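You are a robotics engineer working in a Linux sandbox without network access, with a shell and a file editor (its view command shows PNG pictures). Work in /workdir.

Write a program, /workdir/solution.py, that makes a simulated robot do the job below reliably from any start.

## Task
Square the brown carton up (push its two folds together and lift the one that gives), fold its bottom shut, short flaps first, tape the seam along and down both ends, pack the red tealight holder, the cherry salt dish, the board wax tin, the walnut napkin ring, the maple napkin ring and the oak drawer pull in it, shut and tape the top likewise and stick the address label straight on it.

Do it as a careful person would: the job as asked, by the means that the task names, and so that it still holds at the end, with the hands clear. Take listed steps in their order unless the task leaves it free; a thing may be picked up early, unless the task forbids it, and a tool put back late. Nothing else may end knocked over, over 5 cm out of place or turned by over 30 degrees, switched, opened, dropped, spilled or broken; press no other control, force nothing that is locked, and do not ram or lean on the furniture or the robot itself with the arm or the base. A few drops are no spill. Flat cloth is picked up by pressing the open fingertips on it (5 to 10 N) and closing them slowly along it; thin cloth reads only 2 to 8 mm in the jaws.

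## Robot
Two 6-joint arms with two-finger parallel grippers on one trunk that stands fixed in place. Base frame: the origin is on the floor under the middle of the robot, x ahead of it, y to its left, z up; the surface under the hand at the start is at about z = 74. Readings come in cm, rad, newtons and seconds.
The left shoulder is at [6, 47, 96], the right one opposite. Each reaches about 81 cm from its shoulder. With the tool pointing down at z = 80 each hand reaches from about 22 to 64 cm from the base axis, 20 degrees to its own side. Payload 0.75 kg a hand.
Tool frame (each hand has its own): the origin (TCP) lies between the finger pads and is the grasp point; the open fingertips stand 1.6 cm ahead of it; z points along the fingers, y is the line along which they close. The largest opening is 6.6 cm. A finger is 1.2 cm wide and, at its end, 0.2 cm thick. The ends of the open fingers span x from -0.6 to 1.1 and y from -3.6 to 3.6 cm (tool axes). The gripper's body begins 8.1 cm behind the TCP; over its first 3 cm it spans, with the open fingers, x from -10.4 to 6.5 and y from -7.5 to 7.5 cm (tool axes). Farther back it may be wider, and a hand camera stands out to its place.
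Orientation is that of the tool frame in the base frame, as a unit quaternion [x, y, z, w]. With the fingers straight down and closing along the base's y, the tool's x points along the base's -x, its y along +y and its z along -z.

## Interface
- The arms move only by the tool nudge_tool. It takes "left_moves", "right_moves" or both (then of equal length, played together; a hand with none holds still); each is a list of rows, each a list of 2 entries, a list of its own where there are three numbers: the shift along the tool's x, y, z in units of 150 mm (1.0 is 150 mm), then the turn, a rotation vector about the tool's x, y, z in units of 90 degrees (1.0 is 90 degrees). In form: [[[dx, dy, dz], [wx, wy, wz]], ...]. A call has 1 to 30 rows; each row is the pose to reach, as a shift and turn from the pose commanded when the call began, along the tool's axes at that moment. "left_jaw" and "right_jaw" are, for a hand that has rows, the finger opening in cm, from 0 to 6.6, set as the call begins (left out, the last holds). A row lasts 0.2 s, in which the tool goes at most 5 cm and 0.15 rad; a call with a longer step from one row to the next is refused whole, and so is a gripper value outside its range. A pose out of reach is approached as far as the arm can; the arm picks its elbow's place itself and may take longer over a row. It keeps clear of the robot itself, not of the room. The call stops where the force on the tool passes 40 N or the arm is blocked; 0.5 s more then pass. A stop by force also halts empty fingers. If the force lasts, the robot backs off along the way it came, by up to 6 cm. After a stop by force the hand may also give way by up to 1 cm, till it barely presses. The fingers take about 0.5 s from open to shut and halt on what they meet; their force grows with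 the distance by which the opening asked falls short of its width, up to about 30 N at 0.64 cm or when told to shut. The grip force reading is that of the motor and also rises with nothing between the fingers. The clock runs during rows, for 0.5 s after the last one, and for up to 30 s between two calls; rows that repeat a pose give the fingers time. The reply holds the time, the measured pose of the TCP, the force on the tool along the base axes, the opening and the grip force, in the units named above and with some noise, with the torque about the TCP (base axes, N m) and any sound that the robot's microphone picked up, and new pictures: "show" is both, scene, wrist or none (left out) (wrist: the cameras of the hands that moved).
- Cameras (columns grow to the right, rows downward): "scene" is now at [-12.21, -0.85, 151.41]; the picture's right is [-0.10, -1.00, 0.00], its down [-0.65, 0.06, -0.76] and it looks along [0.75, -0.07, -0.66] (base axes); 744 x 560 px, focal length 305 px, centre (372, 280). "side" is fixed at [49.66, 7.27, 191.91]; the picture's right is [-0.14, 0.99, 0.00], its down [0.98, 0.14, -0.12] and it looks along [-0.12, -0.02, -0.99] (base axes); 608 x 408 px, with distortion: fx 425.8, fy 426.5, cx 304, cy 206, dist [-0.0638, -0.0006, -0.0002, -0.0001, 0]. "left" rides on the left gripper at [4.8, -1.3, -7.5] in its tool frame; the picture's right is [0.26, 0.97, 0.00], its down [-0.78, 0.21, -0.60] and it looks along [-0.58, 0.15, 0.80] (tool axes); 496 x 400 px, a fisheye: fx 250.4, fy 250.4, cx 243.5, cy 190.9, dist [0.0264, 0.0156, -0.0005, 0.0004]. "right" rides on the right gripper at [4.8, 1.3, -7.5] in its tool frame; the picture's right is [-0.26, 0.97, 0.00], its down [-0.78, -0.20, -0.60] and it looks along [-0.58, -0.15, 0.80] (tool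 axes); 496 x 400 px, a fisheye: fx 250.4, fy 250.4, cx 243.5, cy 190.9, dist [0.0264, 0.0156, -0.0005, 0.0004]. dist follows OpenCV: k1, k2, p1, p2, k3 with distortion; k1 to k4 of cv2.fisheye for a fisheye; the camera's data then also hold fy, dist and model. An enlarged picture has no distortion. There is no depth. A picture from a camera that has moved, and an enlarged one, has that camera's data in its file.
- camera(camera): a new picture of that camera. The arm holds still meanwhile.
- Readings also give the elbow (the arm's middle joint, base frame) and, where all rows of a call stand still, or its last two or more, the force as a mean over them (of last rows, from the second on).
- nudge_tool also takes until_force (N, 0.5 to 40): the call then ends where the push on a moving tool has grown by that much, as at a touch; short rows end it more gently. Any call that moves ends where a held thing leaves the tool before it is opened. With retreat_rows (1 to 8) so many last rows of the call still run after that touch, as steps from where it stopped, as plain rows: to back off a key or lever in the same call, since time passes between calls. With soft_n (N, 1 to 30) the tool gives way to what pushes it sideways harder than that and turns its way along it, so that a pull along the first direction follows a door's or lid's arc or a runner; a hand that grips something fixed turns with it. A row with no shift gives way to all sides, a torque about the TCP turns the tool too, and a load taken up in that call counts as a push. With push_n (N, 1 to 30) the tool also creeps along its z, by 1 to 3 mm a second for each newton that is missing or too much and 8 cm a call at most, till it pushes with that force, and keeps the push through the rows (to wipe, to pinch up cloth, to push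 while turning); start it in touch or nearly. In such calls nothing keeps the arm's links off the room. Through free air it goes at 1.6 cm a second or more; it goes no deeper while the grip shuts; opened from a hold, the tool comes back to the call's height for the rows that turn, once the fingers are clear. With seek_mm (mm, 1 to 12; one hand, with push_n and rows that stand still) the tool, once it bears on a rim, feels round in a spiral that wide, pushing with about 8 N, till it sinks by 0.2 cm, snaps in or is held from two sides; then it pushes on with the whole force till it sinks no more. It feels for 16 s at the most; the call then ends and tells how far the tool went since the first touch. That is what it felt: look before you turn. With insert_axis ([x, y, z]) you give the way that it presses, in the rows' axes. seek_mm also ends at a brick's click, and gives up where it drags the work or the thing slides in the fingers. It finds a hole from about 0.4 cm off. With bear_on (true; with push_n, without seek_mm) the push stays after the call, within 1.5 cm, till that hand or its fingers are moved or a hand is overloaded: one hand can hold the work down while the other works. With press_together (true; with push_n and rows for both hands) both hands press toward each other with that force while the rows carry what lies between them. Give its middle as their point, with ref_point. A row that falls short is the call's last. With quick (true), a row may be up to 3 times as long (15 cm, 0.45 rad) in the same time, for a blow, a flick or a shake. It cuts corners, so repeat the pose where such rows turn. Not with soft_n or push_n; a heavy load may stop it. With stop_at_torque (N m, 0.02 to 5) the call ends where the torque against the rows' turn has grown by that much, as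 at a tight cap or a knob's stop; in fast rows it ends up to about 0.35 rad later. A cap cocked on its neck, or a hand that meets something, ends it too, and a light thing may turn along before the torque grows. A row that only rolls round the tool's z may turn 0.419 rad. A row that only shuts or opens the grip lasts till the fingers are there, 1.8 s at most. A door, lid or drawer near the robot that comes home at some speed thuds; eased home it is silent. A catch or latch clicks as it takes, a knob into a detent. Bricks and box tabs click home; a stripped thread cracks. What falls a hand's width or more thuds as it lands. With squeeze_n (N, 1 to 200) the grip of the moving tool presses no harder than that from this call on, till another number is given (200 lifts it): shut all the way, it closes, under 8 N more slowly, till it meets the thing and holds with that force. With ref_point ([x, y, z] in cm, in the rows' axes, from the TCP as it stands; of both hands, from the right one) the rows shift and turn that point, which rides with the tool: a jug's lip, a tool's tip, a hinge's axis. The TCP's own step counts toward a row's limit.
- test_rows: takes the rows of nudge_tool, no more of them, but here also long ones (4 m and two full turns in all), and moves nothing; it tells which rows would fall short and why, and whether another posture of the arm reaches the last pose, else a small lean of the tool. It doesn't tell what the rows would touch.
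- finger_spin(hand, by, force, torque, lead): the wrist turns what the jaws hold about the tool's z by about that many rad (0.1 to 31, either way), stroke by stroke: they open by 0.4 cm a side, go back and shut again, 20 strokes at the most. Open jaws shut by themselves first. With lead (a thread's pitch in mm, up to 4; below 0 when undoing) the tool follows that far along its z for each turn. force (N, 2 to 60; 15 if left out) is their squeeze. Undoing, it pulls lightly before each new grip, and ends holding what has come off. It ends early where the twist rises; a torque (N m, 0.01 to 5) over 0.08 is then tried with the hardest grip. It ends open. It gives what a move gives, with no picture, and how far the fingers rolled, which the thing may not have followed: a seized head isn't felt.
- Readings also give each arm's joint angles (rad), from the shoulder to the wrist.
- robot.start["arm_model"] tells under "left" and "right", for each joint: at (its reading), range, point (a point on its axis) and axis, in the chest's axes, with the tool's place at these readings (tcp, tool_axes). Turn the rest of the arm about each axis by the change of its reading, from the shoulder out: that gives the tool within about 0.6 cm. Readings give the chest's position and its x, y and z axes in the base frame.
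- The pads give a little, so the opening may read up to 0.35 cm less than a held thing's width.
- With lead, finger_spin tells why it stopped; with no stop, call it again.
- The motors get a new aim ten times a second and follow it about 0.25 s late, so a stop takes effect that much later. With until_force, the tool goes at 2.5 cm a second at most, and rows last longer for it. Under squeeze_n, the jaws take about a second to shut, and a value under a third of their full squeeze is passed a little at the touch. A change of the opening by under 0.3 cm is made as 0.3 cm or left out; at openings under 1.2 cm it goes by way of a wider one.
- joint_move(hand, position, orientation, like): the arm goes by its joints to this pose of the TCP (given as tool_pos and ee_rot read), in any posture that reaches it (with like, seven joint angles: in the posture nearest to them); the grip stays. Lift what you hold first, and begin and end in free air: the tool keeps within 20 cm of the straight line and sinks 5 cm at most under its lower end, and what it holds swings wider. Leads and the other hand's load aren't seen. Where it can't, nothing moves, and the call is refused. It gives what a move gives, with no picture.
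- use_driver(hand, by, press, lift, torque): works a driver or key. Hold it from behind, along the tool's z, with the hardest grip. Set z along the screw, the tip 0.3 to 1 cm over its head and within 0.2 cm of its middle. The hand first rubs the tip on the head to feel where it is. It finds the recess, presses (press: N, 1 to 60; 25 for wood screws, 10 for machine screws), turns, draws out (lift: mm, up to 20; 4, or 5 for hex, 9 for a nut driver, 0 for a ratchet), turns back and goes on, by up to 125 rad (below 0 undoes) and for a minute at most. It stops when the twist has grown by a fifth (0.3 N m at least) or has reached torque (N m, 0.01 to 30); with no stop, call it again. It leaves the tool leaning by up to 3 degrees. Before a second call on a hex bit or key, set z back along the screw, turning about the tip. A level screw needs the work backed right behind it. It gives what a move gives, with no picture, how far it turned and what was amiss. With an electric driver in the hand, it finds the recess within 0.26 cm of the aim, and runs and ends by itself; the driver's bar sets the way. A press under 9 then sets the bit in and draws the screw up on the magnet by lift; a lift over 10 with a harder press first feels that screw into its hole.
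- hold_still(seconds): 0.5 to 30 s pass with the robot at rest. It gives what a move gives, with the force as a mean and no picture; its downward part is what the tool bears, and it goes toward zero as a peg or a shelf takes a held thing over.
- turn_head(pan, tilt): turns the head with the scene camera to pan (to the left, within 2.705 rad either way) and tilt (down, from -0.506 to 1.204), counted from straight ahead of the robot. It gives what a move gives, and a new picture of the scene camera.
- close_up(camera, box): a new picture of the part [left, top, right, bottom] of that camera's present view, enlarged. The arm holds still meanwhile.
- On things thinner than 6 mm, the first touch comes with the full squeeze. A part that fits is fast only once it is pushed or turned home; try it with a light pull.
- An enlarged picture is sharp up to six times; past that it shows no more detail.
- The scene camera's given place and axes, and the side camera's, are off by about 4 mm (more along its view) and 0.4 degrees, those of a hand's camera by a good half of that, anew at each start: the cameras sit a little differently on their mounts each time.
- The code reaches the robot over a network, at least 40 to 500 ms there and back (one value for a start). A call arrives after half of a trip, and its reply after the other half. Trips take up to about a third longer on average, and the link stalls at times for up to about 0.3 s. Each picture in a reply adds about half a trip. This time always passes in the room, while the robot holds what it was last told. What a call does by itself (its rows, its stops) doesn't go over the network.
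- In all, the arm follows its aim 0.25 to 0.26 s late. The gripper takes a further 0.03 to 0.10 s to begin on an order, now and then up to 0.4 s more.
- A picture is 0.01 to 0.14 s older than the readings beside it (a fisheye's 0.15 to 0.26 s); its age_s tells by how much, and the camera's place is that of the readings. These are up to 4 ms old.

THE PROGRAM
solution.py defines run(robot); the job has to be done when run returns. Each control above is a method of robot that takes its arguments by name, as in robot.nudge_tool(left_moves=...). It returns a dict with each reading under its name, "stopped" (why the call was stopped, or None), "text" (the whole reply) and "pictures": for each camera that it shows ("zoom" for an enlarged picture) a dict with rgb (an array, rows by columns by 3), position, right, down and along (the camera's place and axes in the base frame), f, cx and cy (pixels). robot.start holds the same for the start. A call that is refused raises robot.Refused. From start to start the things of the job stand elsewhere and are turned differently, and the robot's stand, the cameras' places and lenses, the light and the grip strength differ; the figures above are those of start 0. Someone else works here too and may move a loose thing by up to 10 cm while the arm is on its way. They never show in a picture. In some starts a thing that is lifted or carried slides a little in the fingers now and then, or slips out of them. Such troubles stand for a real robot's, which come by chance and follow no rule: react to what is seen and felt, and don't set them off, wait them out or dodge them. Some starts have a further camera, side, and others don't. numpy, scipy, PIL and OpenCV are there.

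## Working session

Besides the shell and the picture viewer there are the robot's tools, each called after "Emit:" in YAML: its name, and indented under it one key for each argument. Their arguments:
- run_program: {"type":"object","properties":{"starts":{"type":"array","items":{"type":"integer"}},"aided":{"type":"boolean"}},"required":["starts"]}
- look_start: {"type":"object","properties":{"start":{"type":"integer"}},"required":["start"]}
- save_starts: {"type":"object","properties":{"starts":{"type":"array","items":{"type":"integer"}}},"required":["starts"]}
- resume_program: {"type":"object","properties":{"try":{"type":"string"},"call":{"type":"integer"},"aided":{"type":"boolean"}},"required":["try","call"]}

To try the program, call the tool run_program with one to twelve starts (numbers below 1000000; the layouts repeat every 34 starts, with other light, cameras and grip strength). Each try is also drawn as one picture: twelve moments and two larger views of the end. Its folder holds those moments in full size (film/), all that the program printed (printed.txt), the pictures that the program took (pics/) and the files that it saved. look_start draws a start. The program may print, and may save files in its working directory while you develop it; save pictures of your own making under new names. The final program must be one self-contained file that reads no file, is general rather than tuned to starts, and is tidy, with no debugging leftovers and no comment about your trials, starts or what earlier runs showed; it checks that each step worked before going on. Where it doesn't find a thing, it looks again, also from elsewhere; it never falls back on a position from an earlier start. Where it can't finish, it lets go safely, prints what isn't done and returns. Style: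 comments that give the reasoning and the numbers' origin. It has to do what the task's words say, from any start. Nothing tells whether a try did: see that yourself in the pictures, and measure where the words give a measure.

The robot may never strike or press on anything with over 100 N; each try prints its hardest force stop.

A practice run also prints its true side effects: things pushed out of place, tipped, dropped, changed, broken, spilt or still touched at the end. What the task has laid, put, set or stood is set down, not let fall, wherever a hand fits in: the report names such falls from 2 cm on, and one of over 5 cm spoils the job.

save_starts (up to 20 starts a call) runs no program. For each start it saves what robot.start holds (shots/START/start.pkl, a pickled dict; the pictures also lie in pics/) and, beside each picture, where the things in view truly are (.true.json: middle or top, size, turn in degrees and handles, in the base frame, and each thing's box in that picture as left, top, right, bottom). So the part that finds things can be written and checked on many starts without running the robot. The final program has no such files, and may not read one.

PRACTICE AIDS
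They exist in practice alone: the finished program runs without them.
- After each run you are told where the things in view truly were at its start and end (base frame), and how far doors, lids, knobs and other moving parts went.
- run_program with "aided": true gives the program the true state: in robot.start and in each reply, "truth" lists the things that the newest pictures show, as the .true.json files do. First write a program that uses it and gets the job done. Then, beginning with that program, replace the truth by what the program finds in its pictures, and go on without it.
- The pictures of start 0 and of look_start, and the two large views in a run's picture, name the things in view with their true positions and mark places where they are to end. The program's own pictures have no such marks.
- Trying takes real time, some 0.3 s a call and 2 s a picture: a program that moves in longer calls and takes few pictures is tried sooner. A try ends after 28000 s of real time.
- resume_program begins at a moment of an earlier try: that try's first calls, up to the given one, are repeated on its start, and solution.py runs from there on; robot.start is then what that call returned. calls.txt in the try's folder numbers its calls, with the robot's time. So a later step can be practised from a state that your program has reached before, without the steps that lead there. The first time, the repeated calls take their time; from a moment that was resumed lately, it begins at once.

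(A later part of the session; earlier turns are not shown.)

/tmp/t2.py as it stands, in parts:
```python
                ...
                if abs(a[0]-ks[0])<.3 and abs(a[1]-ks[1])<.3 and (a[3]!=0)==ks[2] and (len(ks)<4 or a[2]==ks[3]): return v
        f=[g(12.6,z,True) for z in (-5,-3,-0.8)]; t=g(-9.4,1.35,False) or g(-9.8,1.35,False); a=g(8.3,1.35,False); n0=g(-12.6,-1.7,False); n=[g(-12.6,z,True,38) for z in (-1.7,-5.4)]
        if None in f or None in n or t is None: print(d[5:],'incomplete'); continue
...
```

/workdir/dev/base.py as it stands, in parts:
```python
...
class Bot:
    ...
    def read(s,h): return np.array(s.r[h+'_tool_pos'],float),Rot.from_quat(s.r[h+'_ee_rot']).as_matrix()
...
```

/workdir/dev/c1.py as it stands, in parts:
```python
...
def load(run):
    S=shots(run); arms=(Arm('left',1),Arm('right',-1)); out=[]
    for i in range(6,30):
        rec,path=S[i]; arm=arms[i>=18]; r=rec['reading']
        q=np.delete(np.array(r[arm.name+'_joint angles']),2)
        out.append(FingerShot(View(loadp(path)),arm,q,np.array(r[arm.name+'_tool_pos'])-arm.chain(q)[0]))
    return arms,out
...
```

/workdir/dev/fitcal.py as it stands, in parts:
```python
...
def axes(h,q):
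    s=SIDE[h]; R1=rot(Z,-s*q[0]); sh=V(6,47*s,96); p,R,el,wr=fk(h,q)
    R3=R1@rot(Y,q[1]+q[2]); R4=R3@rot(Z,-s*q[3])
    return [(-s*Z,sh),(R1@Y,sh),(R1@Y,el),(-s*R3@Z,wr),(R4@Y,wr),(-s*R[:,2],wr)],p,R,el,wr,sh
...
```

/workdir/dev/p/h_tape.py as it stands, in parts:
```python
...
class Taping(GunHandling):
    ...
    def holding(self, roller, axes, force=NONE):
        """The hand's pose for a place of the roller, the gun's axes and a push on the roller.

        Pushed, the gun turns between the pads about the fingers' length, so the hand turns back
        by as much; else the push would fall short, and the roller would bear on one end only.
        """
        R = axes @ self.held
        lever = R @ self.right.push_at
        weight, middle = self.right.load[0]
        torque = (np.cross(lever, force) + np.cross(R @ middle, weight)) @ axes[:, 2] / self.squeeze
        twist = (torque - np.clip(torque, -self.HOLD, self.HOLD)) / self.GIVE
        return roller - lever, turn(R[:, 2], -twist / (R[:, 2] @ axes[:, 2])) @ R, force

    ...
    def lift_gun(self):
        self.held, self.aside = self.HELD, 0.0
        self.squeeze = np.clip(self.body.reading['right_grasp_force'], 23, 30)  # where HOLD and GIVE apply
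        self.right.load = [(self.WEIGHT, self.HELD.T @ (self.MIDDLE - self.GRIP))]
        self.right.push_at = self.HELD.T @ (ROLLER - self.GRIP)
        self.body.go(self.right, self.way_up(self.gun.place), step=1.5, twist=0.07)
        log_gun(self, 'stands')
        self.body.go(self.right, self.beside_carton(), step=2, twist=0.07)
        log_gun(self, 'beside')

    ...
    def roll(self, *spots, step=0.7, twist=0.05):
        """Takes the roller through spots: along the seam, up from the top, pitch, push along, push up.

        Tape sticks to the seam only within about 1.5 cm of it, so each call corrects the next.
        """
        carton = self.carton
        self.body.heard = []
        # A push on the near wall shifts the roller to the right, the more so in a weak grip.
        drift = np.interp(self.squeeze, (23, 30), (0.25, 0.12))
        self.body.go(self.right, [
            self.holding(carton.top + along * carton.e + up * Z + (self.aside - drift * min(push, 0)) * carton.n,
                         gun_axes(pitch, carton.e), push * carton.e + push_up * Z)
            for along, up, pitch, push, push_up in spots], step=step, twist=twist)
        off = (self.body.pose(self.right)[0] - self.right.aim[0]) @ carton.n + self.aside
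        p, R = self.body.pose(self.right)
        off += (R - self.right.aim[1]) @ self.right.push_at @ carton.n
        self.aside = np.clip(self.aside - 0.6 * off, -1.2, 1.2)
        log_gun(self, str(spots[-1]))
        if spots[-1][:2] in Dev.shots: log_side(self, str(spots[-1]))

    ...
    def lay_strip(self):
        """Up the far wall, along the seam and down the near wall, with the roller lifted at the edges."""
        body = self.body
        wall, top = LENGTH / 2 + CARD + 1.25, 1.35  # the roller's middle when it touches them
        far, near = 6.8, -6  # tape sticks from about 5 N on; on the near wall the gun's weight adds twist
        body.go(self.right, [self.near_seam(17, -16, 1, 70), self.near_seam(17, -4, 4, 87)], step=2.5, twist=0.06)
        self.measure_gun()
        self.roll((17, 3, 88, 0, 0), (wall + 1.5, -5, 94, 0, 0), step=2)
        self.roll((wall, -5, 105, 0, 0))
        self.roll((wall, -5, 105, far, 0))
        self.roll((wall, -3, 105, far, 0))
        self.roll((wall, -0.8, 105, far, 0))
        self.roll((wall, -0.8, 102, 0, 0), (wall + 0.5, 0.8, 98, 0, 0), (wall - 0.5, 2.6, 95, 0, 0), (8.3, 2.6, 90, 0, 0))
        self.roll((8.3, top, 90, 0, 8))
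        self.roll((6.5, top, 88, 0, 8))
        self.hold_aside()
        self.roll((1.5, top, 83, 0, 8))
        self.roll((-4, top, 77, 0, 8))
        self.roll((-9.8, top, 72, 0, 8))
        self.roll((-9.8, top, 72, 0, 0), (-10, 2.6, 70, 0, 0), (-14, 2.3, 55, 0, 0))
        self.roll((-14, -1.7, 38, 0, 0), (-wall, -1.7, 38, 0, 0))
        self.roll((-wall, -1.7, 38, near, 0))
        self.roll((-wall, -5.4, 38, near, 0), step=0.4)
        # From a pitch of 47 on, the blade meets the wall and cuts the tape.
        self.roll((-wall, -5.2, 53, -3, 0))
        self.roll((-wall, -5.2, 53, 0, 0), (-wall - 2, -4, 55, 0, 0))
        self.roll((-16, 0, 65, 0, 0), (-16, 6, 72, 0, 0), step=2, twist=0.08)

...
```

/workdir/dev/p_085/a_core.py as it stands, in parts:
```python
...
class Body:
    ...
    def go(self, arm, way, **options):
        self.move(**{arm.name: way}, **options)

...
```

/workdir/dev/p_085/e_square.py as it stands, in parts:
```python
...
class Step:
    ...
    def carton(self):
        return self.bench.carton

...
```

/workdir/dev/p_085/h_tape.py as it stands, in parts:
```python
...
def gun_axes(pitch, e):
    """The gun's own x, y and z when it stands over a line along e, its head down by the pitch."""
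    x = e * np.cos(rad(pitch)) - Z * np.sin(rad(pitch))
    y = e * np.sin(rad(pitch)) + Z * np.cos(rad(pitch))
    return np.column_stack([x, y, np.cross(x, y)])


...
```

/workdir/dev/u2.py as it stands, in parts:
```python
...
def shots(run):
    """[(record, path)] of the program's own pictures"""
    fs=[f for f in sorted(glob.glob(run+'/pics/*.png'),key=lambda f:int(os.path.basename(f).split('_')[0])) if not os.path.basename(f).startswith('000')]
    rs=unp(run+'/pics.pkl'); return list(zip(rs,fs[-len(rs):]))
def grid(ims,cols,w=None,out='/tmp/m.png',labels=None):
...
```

```bash
cd /workdir/dev/p; python3 - <<'E'
s=open('h_tape.py').read()
s=s.replace("""        far, near = 6.8, -6  # tape sticks from about 5 N on; on the near wall the gun's weight adds twist
""","""        far, near = 6, -6  # the walls' push on the roller; tape sticks from about 4.5 N on
""")
s=s.replace("""        torque = (np.cross(lever, force) + np.cross(R @ middle, weight)) @ axes[:, 2] / self.squeeze
""","""        torque = (np.cross(lever, force) + np.cross(R @ middle, weight)) @ axes[:, 2]
        torque /= np.clip(self.squeeze, 23, 30)  # the range in which HOLD and GIVE apply
""")
s=s.replace("""        self.squeeze = np.clip(self.body.reading['right_grasp_force'], 23, 30)  # where HOLD and GIVE apply
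""","""        self.squeeze = self.body.reading['right_grasp_force']
""")
s=s.replace("""        # A push on the near wall shifts the roller to the right, the more so in a weak grip.
        drift = np.interp(self.squeeze, (23, 30), (0.25, 0.12))
        self.body.go(self.right, [
            self.holding(carton.top + along * carton.e + up * Z + (self.aside - drift * min(push, 0)) * carton.n,
                         gun_axes(pitch, carton.e), push * carton.e + push_up * Z)
            for along, up, pitch, push, push_up in spots], step=step, twist=twist)
""","""        # Twisted by a wall's push, the gun yields to the right: by so many cm per N on the near
        # wall, where its weight adds to the twist, and by 0.7 of that on the far one.
        drift = np.interp(self.squeeze, (21, 25, 33), (0.32, 0.2, 0.09))
        self.body.go(self.right, [
            self.holding(carton.top + along * carton.e + up * Z +
                         (self.aside + drift * max(-push, 0.7 * push)) * carton.n,
                         gun_axes(pitch, carton.e), push * carton.e + push_up * Z)
            for along, up, pitch, push, push_up in spots], step=step, twist=twist)
""")
s=s.replace("""        self.roll((-14, -1.7, 38, 0, 0), (-wall, -1.7, 38, 0, 0))
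        self.roll((-wall, -1.7, 38, near, 0))
""","""        # The tape bridges the corner only if the roller comes down within 2 cm of it.
        self.roll((-14, -1.45, 38, 0, 0), (-wall, -1.45, 38, 0, 0))
        self.roll((-wall, -1.45, 38, near, 0))
""")
open('h_tape.py','w').write(s)
E
grep -n "1.45" h_tape.py | head; cp /tmp/t2.py ../t2.py; sed -i 's/n0=g(-12.6,-1.7,False); n=\[g(-12.6,z,True,38) for z in (-1.7,-5.4)\]/n0=g(-12.6,-1.55,False); n=[g(-12.6,z,True,38) for z in (-1.55,-5.4)]/' ../t2.py
cd /workdir; for d in runs/08[4578]_*; do grep -n -B3 -m3 "held thing left" $d/log.txt | grep -v "^--" | awk -v d=$d '/right hand/ && /stopped:/ {print d, prev; print d, $0} {prev=$0}' | cut -c1-170; done | head -60
```

```text
203:        self.roll((-14, -1.45, 38, 0, 0), (-wall, -1.45, 38, 0, 0))
204:        self.roll((-wall, -1.45, 38, near, 0))
runs/084_start12 56-  [149] stands: roller 43.4,-25.0,-8.4 rigid 43.9,-29.4,-8.9 p68 lean 18 lag 0.1,-0.0,0.3 w 2.17  f90 b90 C 35.1,-0.8,13.1 y-29 
runs/084_start12 57:  [150] stopped: stopped in row 7 (right hand): the held thing left the tool; the commanded pose is now the measured one
runs/084_start19 48-  [127] gun gripped: r lag -0.0,0.0,0.0 w 2.16 | C 35.3,-1.7,13.1 y-29 t90 w91
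runs/084_start19 49:  [128] stopped: stopped in row 8 (right hand): the held thing left the tool; the commanded pose is now the measured one
runs/084_start19 67-  [159] stands: roller 44.0,-21.6,-8.9 rigid 44.6,-22.2,-8.9 p67 lean 9 lag 0.1,0.1,0.2 w 2.16  f90 b90 C 35.5,-1.8,13.1 y-29 
runs/084_start19 68:  [160] stopped: stopped in row 13 (right hand): the held thing left the tool; the commanded pose is now the measured one
runs/084_start25 172-  [354] away: roller -13.6,-19.4,7.6 rigid -11.1,-20.1,8.1 p76 lean 5 lag 0.2,-0.0,-0.0 w 2.34  f90 b90 C 36.6,0.5,5.2 y-32 
runs/084_start25 173:  [358] stopped: stopped in row 16 (right hand): the held thing left the tool; the commanded pose is now the measured one
runs/085_start13 71-  [162] away: roller -12.5,-19.1,8.1 rigid -12.1,-19.7,8.1 p71 lean 5 lag 0.3,-0.0,0.0 w 2.18 M 0.27 H -2.6,-0.3,-2.4  f90 b90 C 35.0,-1.0,13.1 y-31 
runs/085_start13 72:  [167] stopped: stopped in row 12 (right hand): the held thing left the tool; the commanded pose is now the measured one
runs/085_start20 54-  [140] gun gripped: r lag -0.0,0.1,-0.0 w 2.18 | C 34.8,-1.5,13.1 y-31 t90 w90
runs/085_start20 55:  [141] stopped: stopped in row 9 (right hand): the held thing left the tool; the commanded pose is now the measured one
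runs/087_start32 57-  [147] (14.1, -5, 94, 0, 0): roller 13.8,-0.3,-5.2 rigid 13.6,-0.0,-5.4 p94 lean -0 lag -0.1,-0.1,-0.5 w 2.18 M -0.02 H -3.1,-0.3,-2.9  f90 b90 C 36.
runs/087_start32 58:  [148] stopped: stopped in row 4 (right hand): the held thing left the tool; the commanded pose is now the measured one
runs/088_start20 53-  [138] beside: roller 15.8,-13.6,-15.2 rigid 18.6,-17.2,-13.3 p57 lean 14 lag -0.1,-0.1,-0.1 w 2.18 M 0.32 H -1.8,0.0,-3.4  f90 b90 C 34.9,-1.6,13.1 
runs/088_start20 54:  [139] stopped: stopped in row 15 (right hand): the held thing left the tool; the commanded pose is now the measured one
runs/088_start29 107-DROP 0.32
runs/088_start29 108:  [238] stopped: stopped in row 1 (right hand): the held thing left the tool; the commanded pose is now the measured one
```

```bash
cd /workdir; cat dev/u2.py; ls runs/088_start13 runs/088_start13/pics | head -20; ls runs/088_start13/pics | tail -5
```

```text
"""helpers for runs of the new-style program"""
import sys,glob,json,os,pickle
sys.path.insert(0,'/workdir/dev/p')
import numpy as np, cv2
from PIL import Image
np.set_printoptions(precision=2, suppress=True, linewidth=200)
def lib(*files):
    g={}; exec('\n'.join(open('/workdir/dev/p/'+f).read() for f in files),g); return g
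def runs(n): return sorted(glob.glob(f'/workdir/runs/{int(n):03d}_*'),key=lambda p:int(p.split('start')[-1]))
def sno(run): return int(run.split('start')[-1])
def loadp(path):
    path=path.replace('.png',''); d=json.load(open(path+'.json'))
    for k in ('position','right','down','along','dist'):
        if k in d: d[k]=np.array(d[k],float)
    d['rgb']=np.array(Image.open(path+'.png').convert('RGB')); return d
def unp(f):
    out=[]
    with open(f,'rb') as fh:
        while True:
            try: out.append(pickle.load(fh))
            except EOFError: return out
def shots(run):
    """[(record, path)] of the program's own pictures"""
    fs=[f for f in sorted(glob.glob(run+'/pics/*.png'),key=lambda f:int(os.path.basename(f).split('_')[0])) if not os.path.basename(f).startswith('000')]
    rs=unp(run+'/pics.pkl'); return list(zip(rs,fs[-len(rs):]))
def grid(ims,cols,w=None,out='/tmp/m.png',labels=None):
    ims=[np.array(Image.open(i).convert('RGB')) if isinstance(i,str) else i for i in ims]
    ims=[np.dstack([i]*3) if i.ndim==2 else i for i in ims]
    if w: ims=[cv2.resize(i,(w,int(i.shape[0]*w/i.shape[1])),interpolation=cv2.INTER_AREA) for i in ims]
    H=max(i.shape[0] for i in ims); W=max(i.shape[1] for i in ims); o=np.zeros((H*((len(ims)+cols-1)//cols),W*cols,3),np.uint8)
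    for k,i in enumerate(ims):
        i=np.ascontiguousarray(i.astype(np.uint8))
        if labels: cv2.putText(i,str(labels[k]),(3,15),0,0.5,(255,255,0),1,cv2.LINE_AA)
        o[k//cols*H:k//cols*H+i.shape[0],k%cols*W:k%cols*W+i.shape[1]]=i
    Image.fromarray(o).save(out)
runs/088_start13:
calls.txt
ck_seen.pkl
ck_square.pkl
ck_stand.pkl
ck_tape1.pkl
film
film.png
log.txt
moves.pkl
pics
pics.pkl
places.txt
printed.txt
solution.py
views.pkl

runs/088_start13/pics:
000_left.json
000_left.png
321_zoom.png
323_zoom.json
323_zoom.png
326_zoom.json
326_zoom.png
```

```bash
cd /workdir/dev; cat > /tmp/v1.py <<'E'
from u2 import *
ims=[];lab=[]
for s in (13,15,19,2,20,25,26,32,5,8,22):
    r=f'/workdir/runs/088_start{s}'; S=shots(r)
    # last wide picture
    best=None
    for rec,f in S[::-1][:14]:
        d=json.load(open(f.replace('.png','.json')))
        if 'zoom' in f and d['position'][2]>140 and d['f']<700: best=f; break
    best=best or S[-1][1]
    ims.append(best); lab.append(s)
grid(ims,4,480,labels=lab)
E
export PYTHONPATH=.:$PYTHONPATH; python3 /tmp/v1.py
```

```text
(no output)
```

View /tmp/m.png

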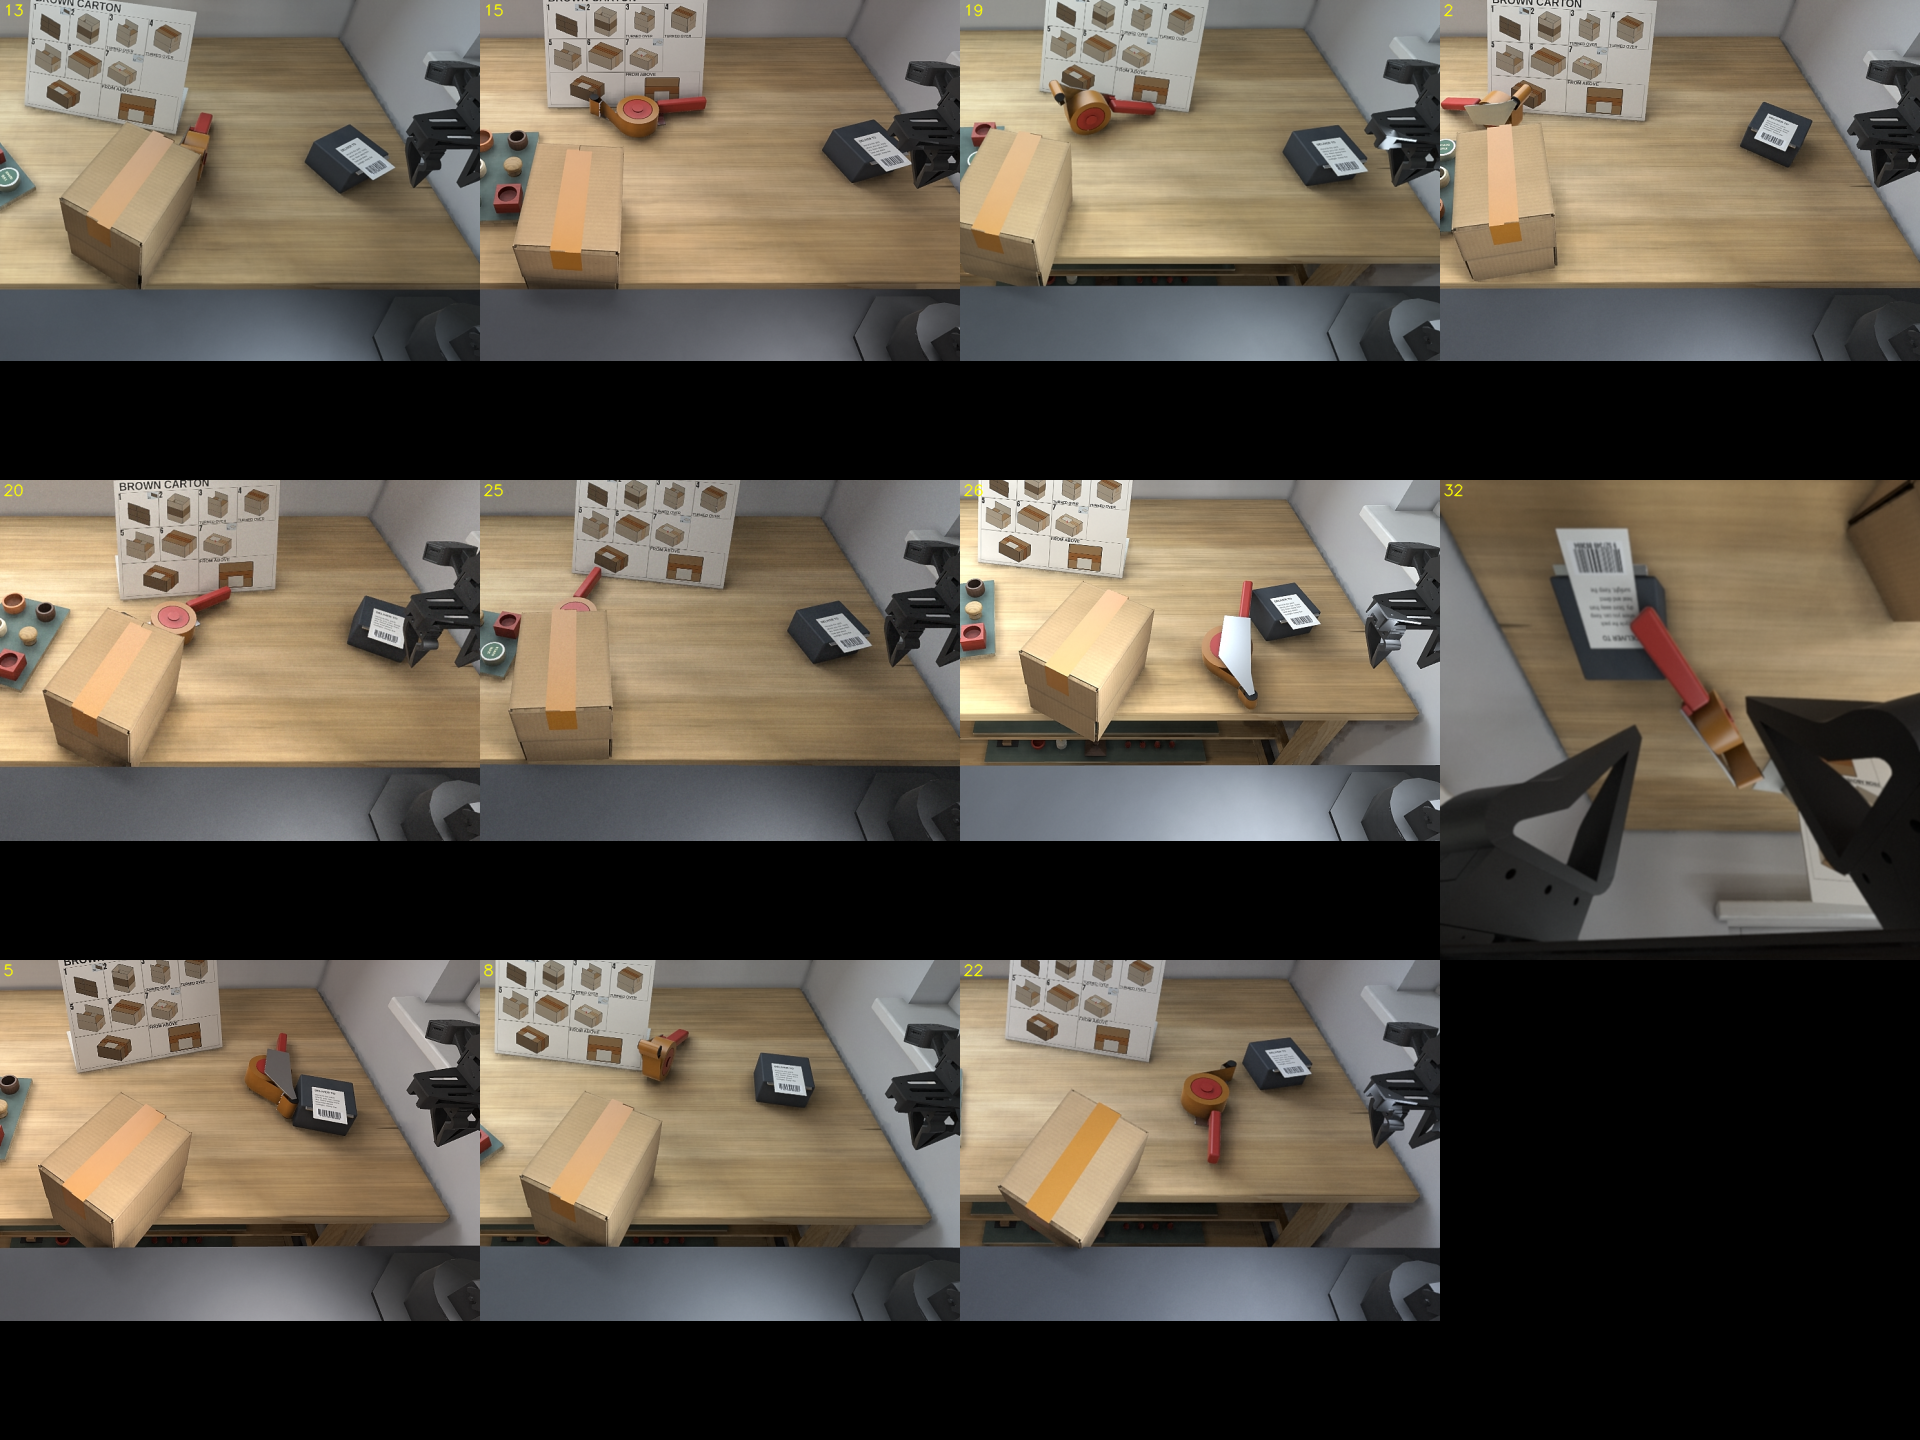

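```bash
cd /workdir; sed -n '/DROP 1.52/,/BACK/p' runs/088_start19/log.txt | grep -v fallen | sed -E "s/\{'name.*'centre': (\[[^]]*\]).*'yaw': ([-0-9.]+).*'tilt': ([-0-9.]+)[^}]*\}/T \1 \2 \3/" | cut -c1-170; echo; sed -n '/DROP 1.05/,/BACK 285/p' runs/088_start2/log.txt | grep -v fallen | sed -E "s/\{'name.*'centre': (\[[^]]*\]).*'yaw': ([-0-9.]+).*'tilt': ([-0-9.]+)[^}]*\}/T \1 \2 \3/" | cut -c1-170; sed -n '/^class FallenGun/,/^def make_label/p' dev/p/c_things.py
```

```text
DROP 1.52
RETRY gun slipped 182
  tow [-12   4 -45] 180 [0.5 0.5]
  [191] gun gripped: r lag -0.1,-0.1,-0.2 w 2.41 | C 31.3,1.6,13.1 y-49 t90 w89
  [200] gun gripped: r lag 1.1,-0.4,3.4 w 2.2 | C 31.2,1.8,13.1 y-49 t90 w89
  [201] hangs T [61.1, -35.7, 76.7] 152.0 174: r lag -0.0,0.1,1.2 w 0.0 | C 31.2,1.8,13.1 y-49 t90 w89
  [204] tilted [ 54. -37. 356.] T [61.2, -35.8, 76.7] 152.0 176: r lag 0.0,-0.1,0.6 w 0.0 | C 31.2,1.8,13.1 y-49 t90 w89
  [213] gun gripped: r lag 0.9,-0.6,3.2 w 0.0 | C 31.2,1.8,13.1 y-49 t90 w89
  tow [-4  0  0] 0 [0.5 0.5]
  [225] gun gripped: r lag -0.1,-0.0,0.1 w 2.41 | C 31.2,1.8,13.1 y-49 t90 w89
  [235] gun gripped: r lag 1.2,-0.3,3.3 w 2.63 | C 31.2,1.8,13.1 y-49 t90 w89
  [236] hangs T [58.9, -34.0, 76.7] 175.0 176: r lag -0.0,0.0,1.1 w 0.0 | C 31.2,1.8,13.1 y-49 t90 w89
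  [239] tilted [ 54. -37. 356.] T [59.0, -34.3, 76.7] 174.0 175: r lag 0.0,-0.1,0.8 w 0.0 | C 31.2,1.8,13.1 y-49 t90 w89
  tow [-4  0  0] 0 [0.5 0.5]
  [251] gun gripped: r lag -0.2,0.1,-0.0 w 2.41 | C 31.2,1.8,13.1 y-49 t90 w89
  [266] gun gripped: r lag -0.0,0.2,0.1 w 2.23 | C 31.2,1.8,13.1 y-49 t90 w89
  [267] hangs T [53.2, -34.7, 95.8] -6.0 87: r lag 0.0,-0.2,-0.0 w 2.2 | C 31.2,1.8,13.1 y-49 t90 w89
  [270] tilted [ 54. -37. 356.] T [62.3, -39.1, 92.6] -6.0 61: r lag -0.1,-0.1,-0.4 w 2.2 | C 31.2,1.8,13.1 y-49 t90 w89
  spot tape gun 3.0 [ 53.9 -36.8 355.9] 0.85
  [278] seen 31.3,2.0,-49.4,90.0 [90 90 90 90] fit 0.47 | C 31.3,1.6,13.1 y-49 t90 w89 b l90 rnan fnan b90
BACK 278 C 31.3,1.6,13.1 y-49 t90 w89

DROP 1.05
RETRY gun slipped 199
  tow [0 8 0] 0 [-1.9  0.3]
  [208] gun gripped: r lag -0.2,0.1,-0.1 w 2.14 | C 34.8,-1.0,13.1 y-29 t90 w91
  [217] gun gripped: r lag -0.1,0.0,-0.0 w 2.21 | C 34.8,-1.0,13.1 y-29 t90 w91
  [218] hangs T [38.4, -28.2, 95.9] -36.0 88: r lag 0.0,-0.2,0.1 w 2.2 | C 34.8,-1.0,13.1 y-29 t90 w91
  [221] tilted [ 47. -28. 353.] T [56.6, -29.9, 92.8] -8.0 58: r lag -0.0,-0.1,-0.5 w 2.2 | C 34.8,-1.0,13.1 y-29 t90 w91
  spot tape gun 3.0 [ 46.9 -27.6 352.8] 0.88
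  [229] seen 34.4,-0.7,-27.8,90.0 [90 90 90 90] fit 0.43 | C 34.6,-0.8,13.1 y-29 t90 w91 b l90 rnan f90 bnan
BACK 229 C 34.6,-0.8,13.1 y-29 t90 w91
  spot tape gun 3.0 [ 46.9 -27.6 352.8] 0.88
  gun [ 46.9 -27.6 352.8] [0 0 0]
  spot tape gun 3.0 [ 46.9 -27.6 352.6] 0.63
  [236] gun gripped: r lag -0.1,0.1,0.0 w 2.18 | C 34.8,-1.0,13.1 y-29 t90 w91
  [237] stands: roller 34.8,-17.7,-13.8 rigid 35.3,-19.1,-13.3 p49 lean 7 lag 0.1,0.0,0.0 w 2.18 M 0.24 H -2.6,-0.2,-2.5 snap,thud f90 b90 C 34.8,-1.0,13.1 y-29 
  [238] beside: roller 18.0,-15.7,-14.1 rigid 18.6,-16.9,-13.6 p49 lean 6 lag -0.2,-0.0,-0.4 w 2.18 M 0.33 H -2.7,-0.2,-2.5 snap,thud f90 b90 C 34.8,-1.0,13.1 y-29 
DROP 0.28
RETRY gun slipped 241
  tow [  8  -8 -15] 0 [-0.1  0.5]
  [253] gun gripped: r lag -0.2,-0.1,-0.3 w 2.12 | C 35.7,12.3,13.1 y9 t90 w91
  tow [  0   0 -15] 0 [0.5 0.5]
  [262] gun gripped: r lag -0.0,-0.2,-0.6 w 2.39 | C 35.7,12.3,13.1 y9 t90 w91
  [271] gun gripped: r lag -0.2,0.1,0.3 w 2.41 | C 35.7,12.3,13.1 y9 t90 w91
  [272] hangs T [58.5, -22.8, 96.5] 9.0 90: r lag 0.1,-0.2,0.3 w 2.2 | C 35.7,12.3,13.1 y9 t90 w91
  [276] tilted [ 47. -28. 353.] T [56.9, -29.8, 93.7] -8.0 55: r lag -0.0,-0.0,-0.3 w 2.18 | C 35.7,12.3,13.1 y9 t90 w91
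  spot tape gun 3.0 [ 46.6 -27.5 352.8] 0.88
  [284] seen 39.6,4.4,-29.4,90.0 [90 90 90 90] fit 0.11 | C 35.7,12.3,13.1 y9 t90 w91 b l90 rnan fnan b90
  [285] seen 35.5,12.5,9.0,90.0 [90 90 90 90] fit 0.39 | C 35.7,12.3,13.1 y9 t90 w91 b l90 rnan fnan b90
BACK 285 C 35.7,12.3,13.1 y9 t90 w91
class FallenGun(Thing):
    """The gun at rest with its axes turned, known by the outlines of its parts."""

    def __init__(self, axes):
        self.axes = axes
        self.lift = -(np.concatenate(HEAD + [HANDLE]) @ axes[2]).min() * Z
        self.parts = [self.lying(part) for part in HEAD + [HANDLE]]
        spots = [*ring_of_spots(5, 2.9), ROLLER - Z, ROLLER + Z] + [(x, -2.6, 3.1) for x in range(-18, -7, 2)]
        super().__init__('tape gun', np.concatenate(self.parts), np.zeros((0, 2, 3)), self.lying(spots),
                         [ORANGE] * 12 + [RED] * 6, [], 360)

    def lying(self, points):
        return np.asarray(points, float) @ self.axes.T + self.lift

    def strokes(self, view, place):
        return np.concatenate([silhouette(view, self.at(part, place)) for part in self.parts])


def make_label():
```

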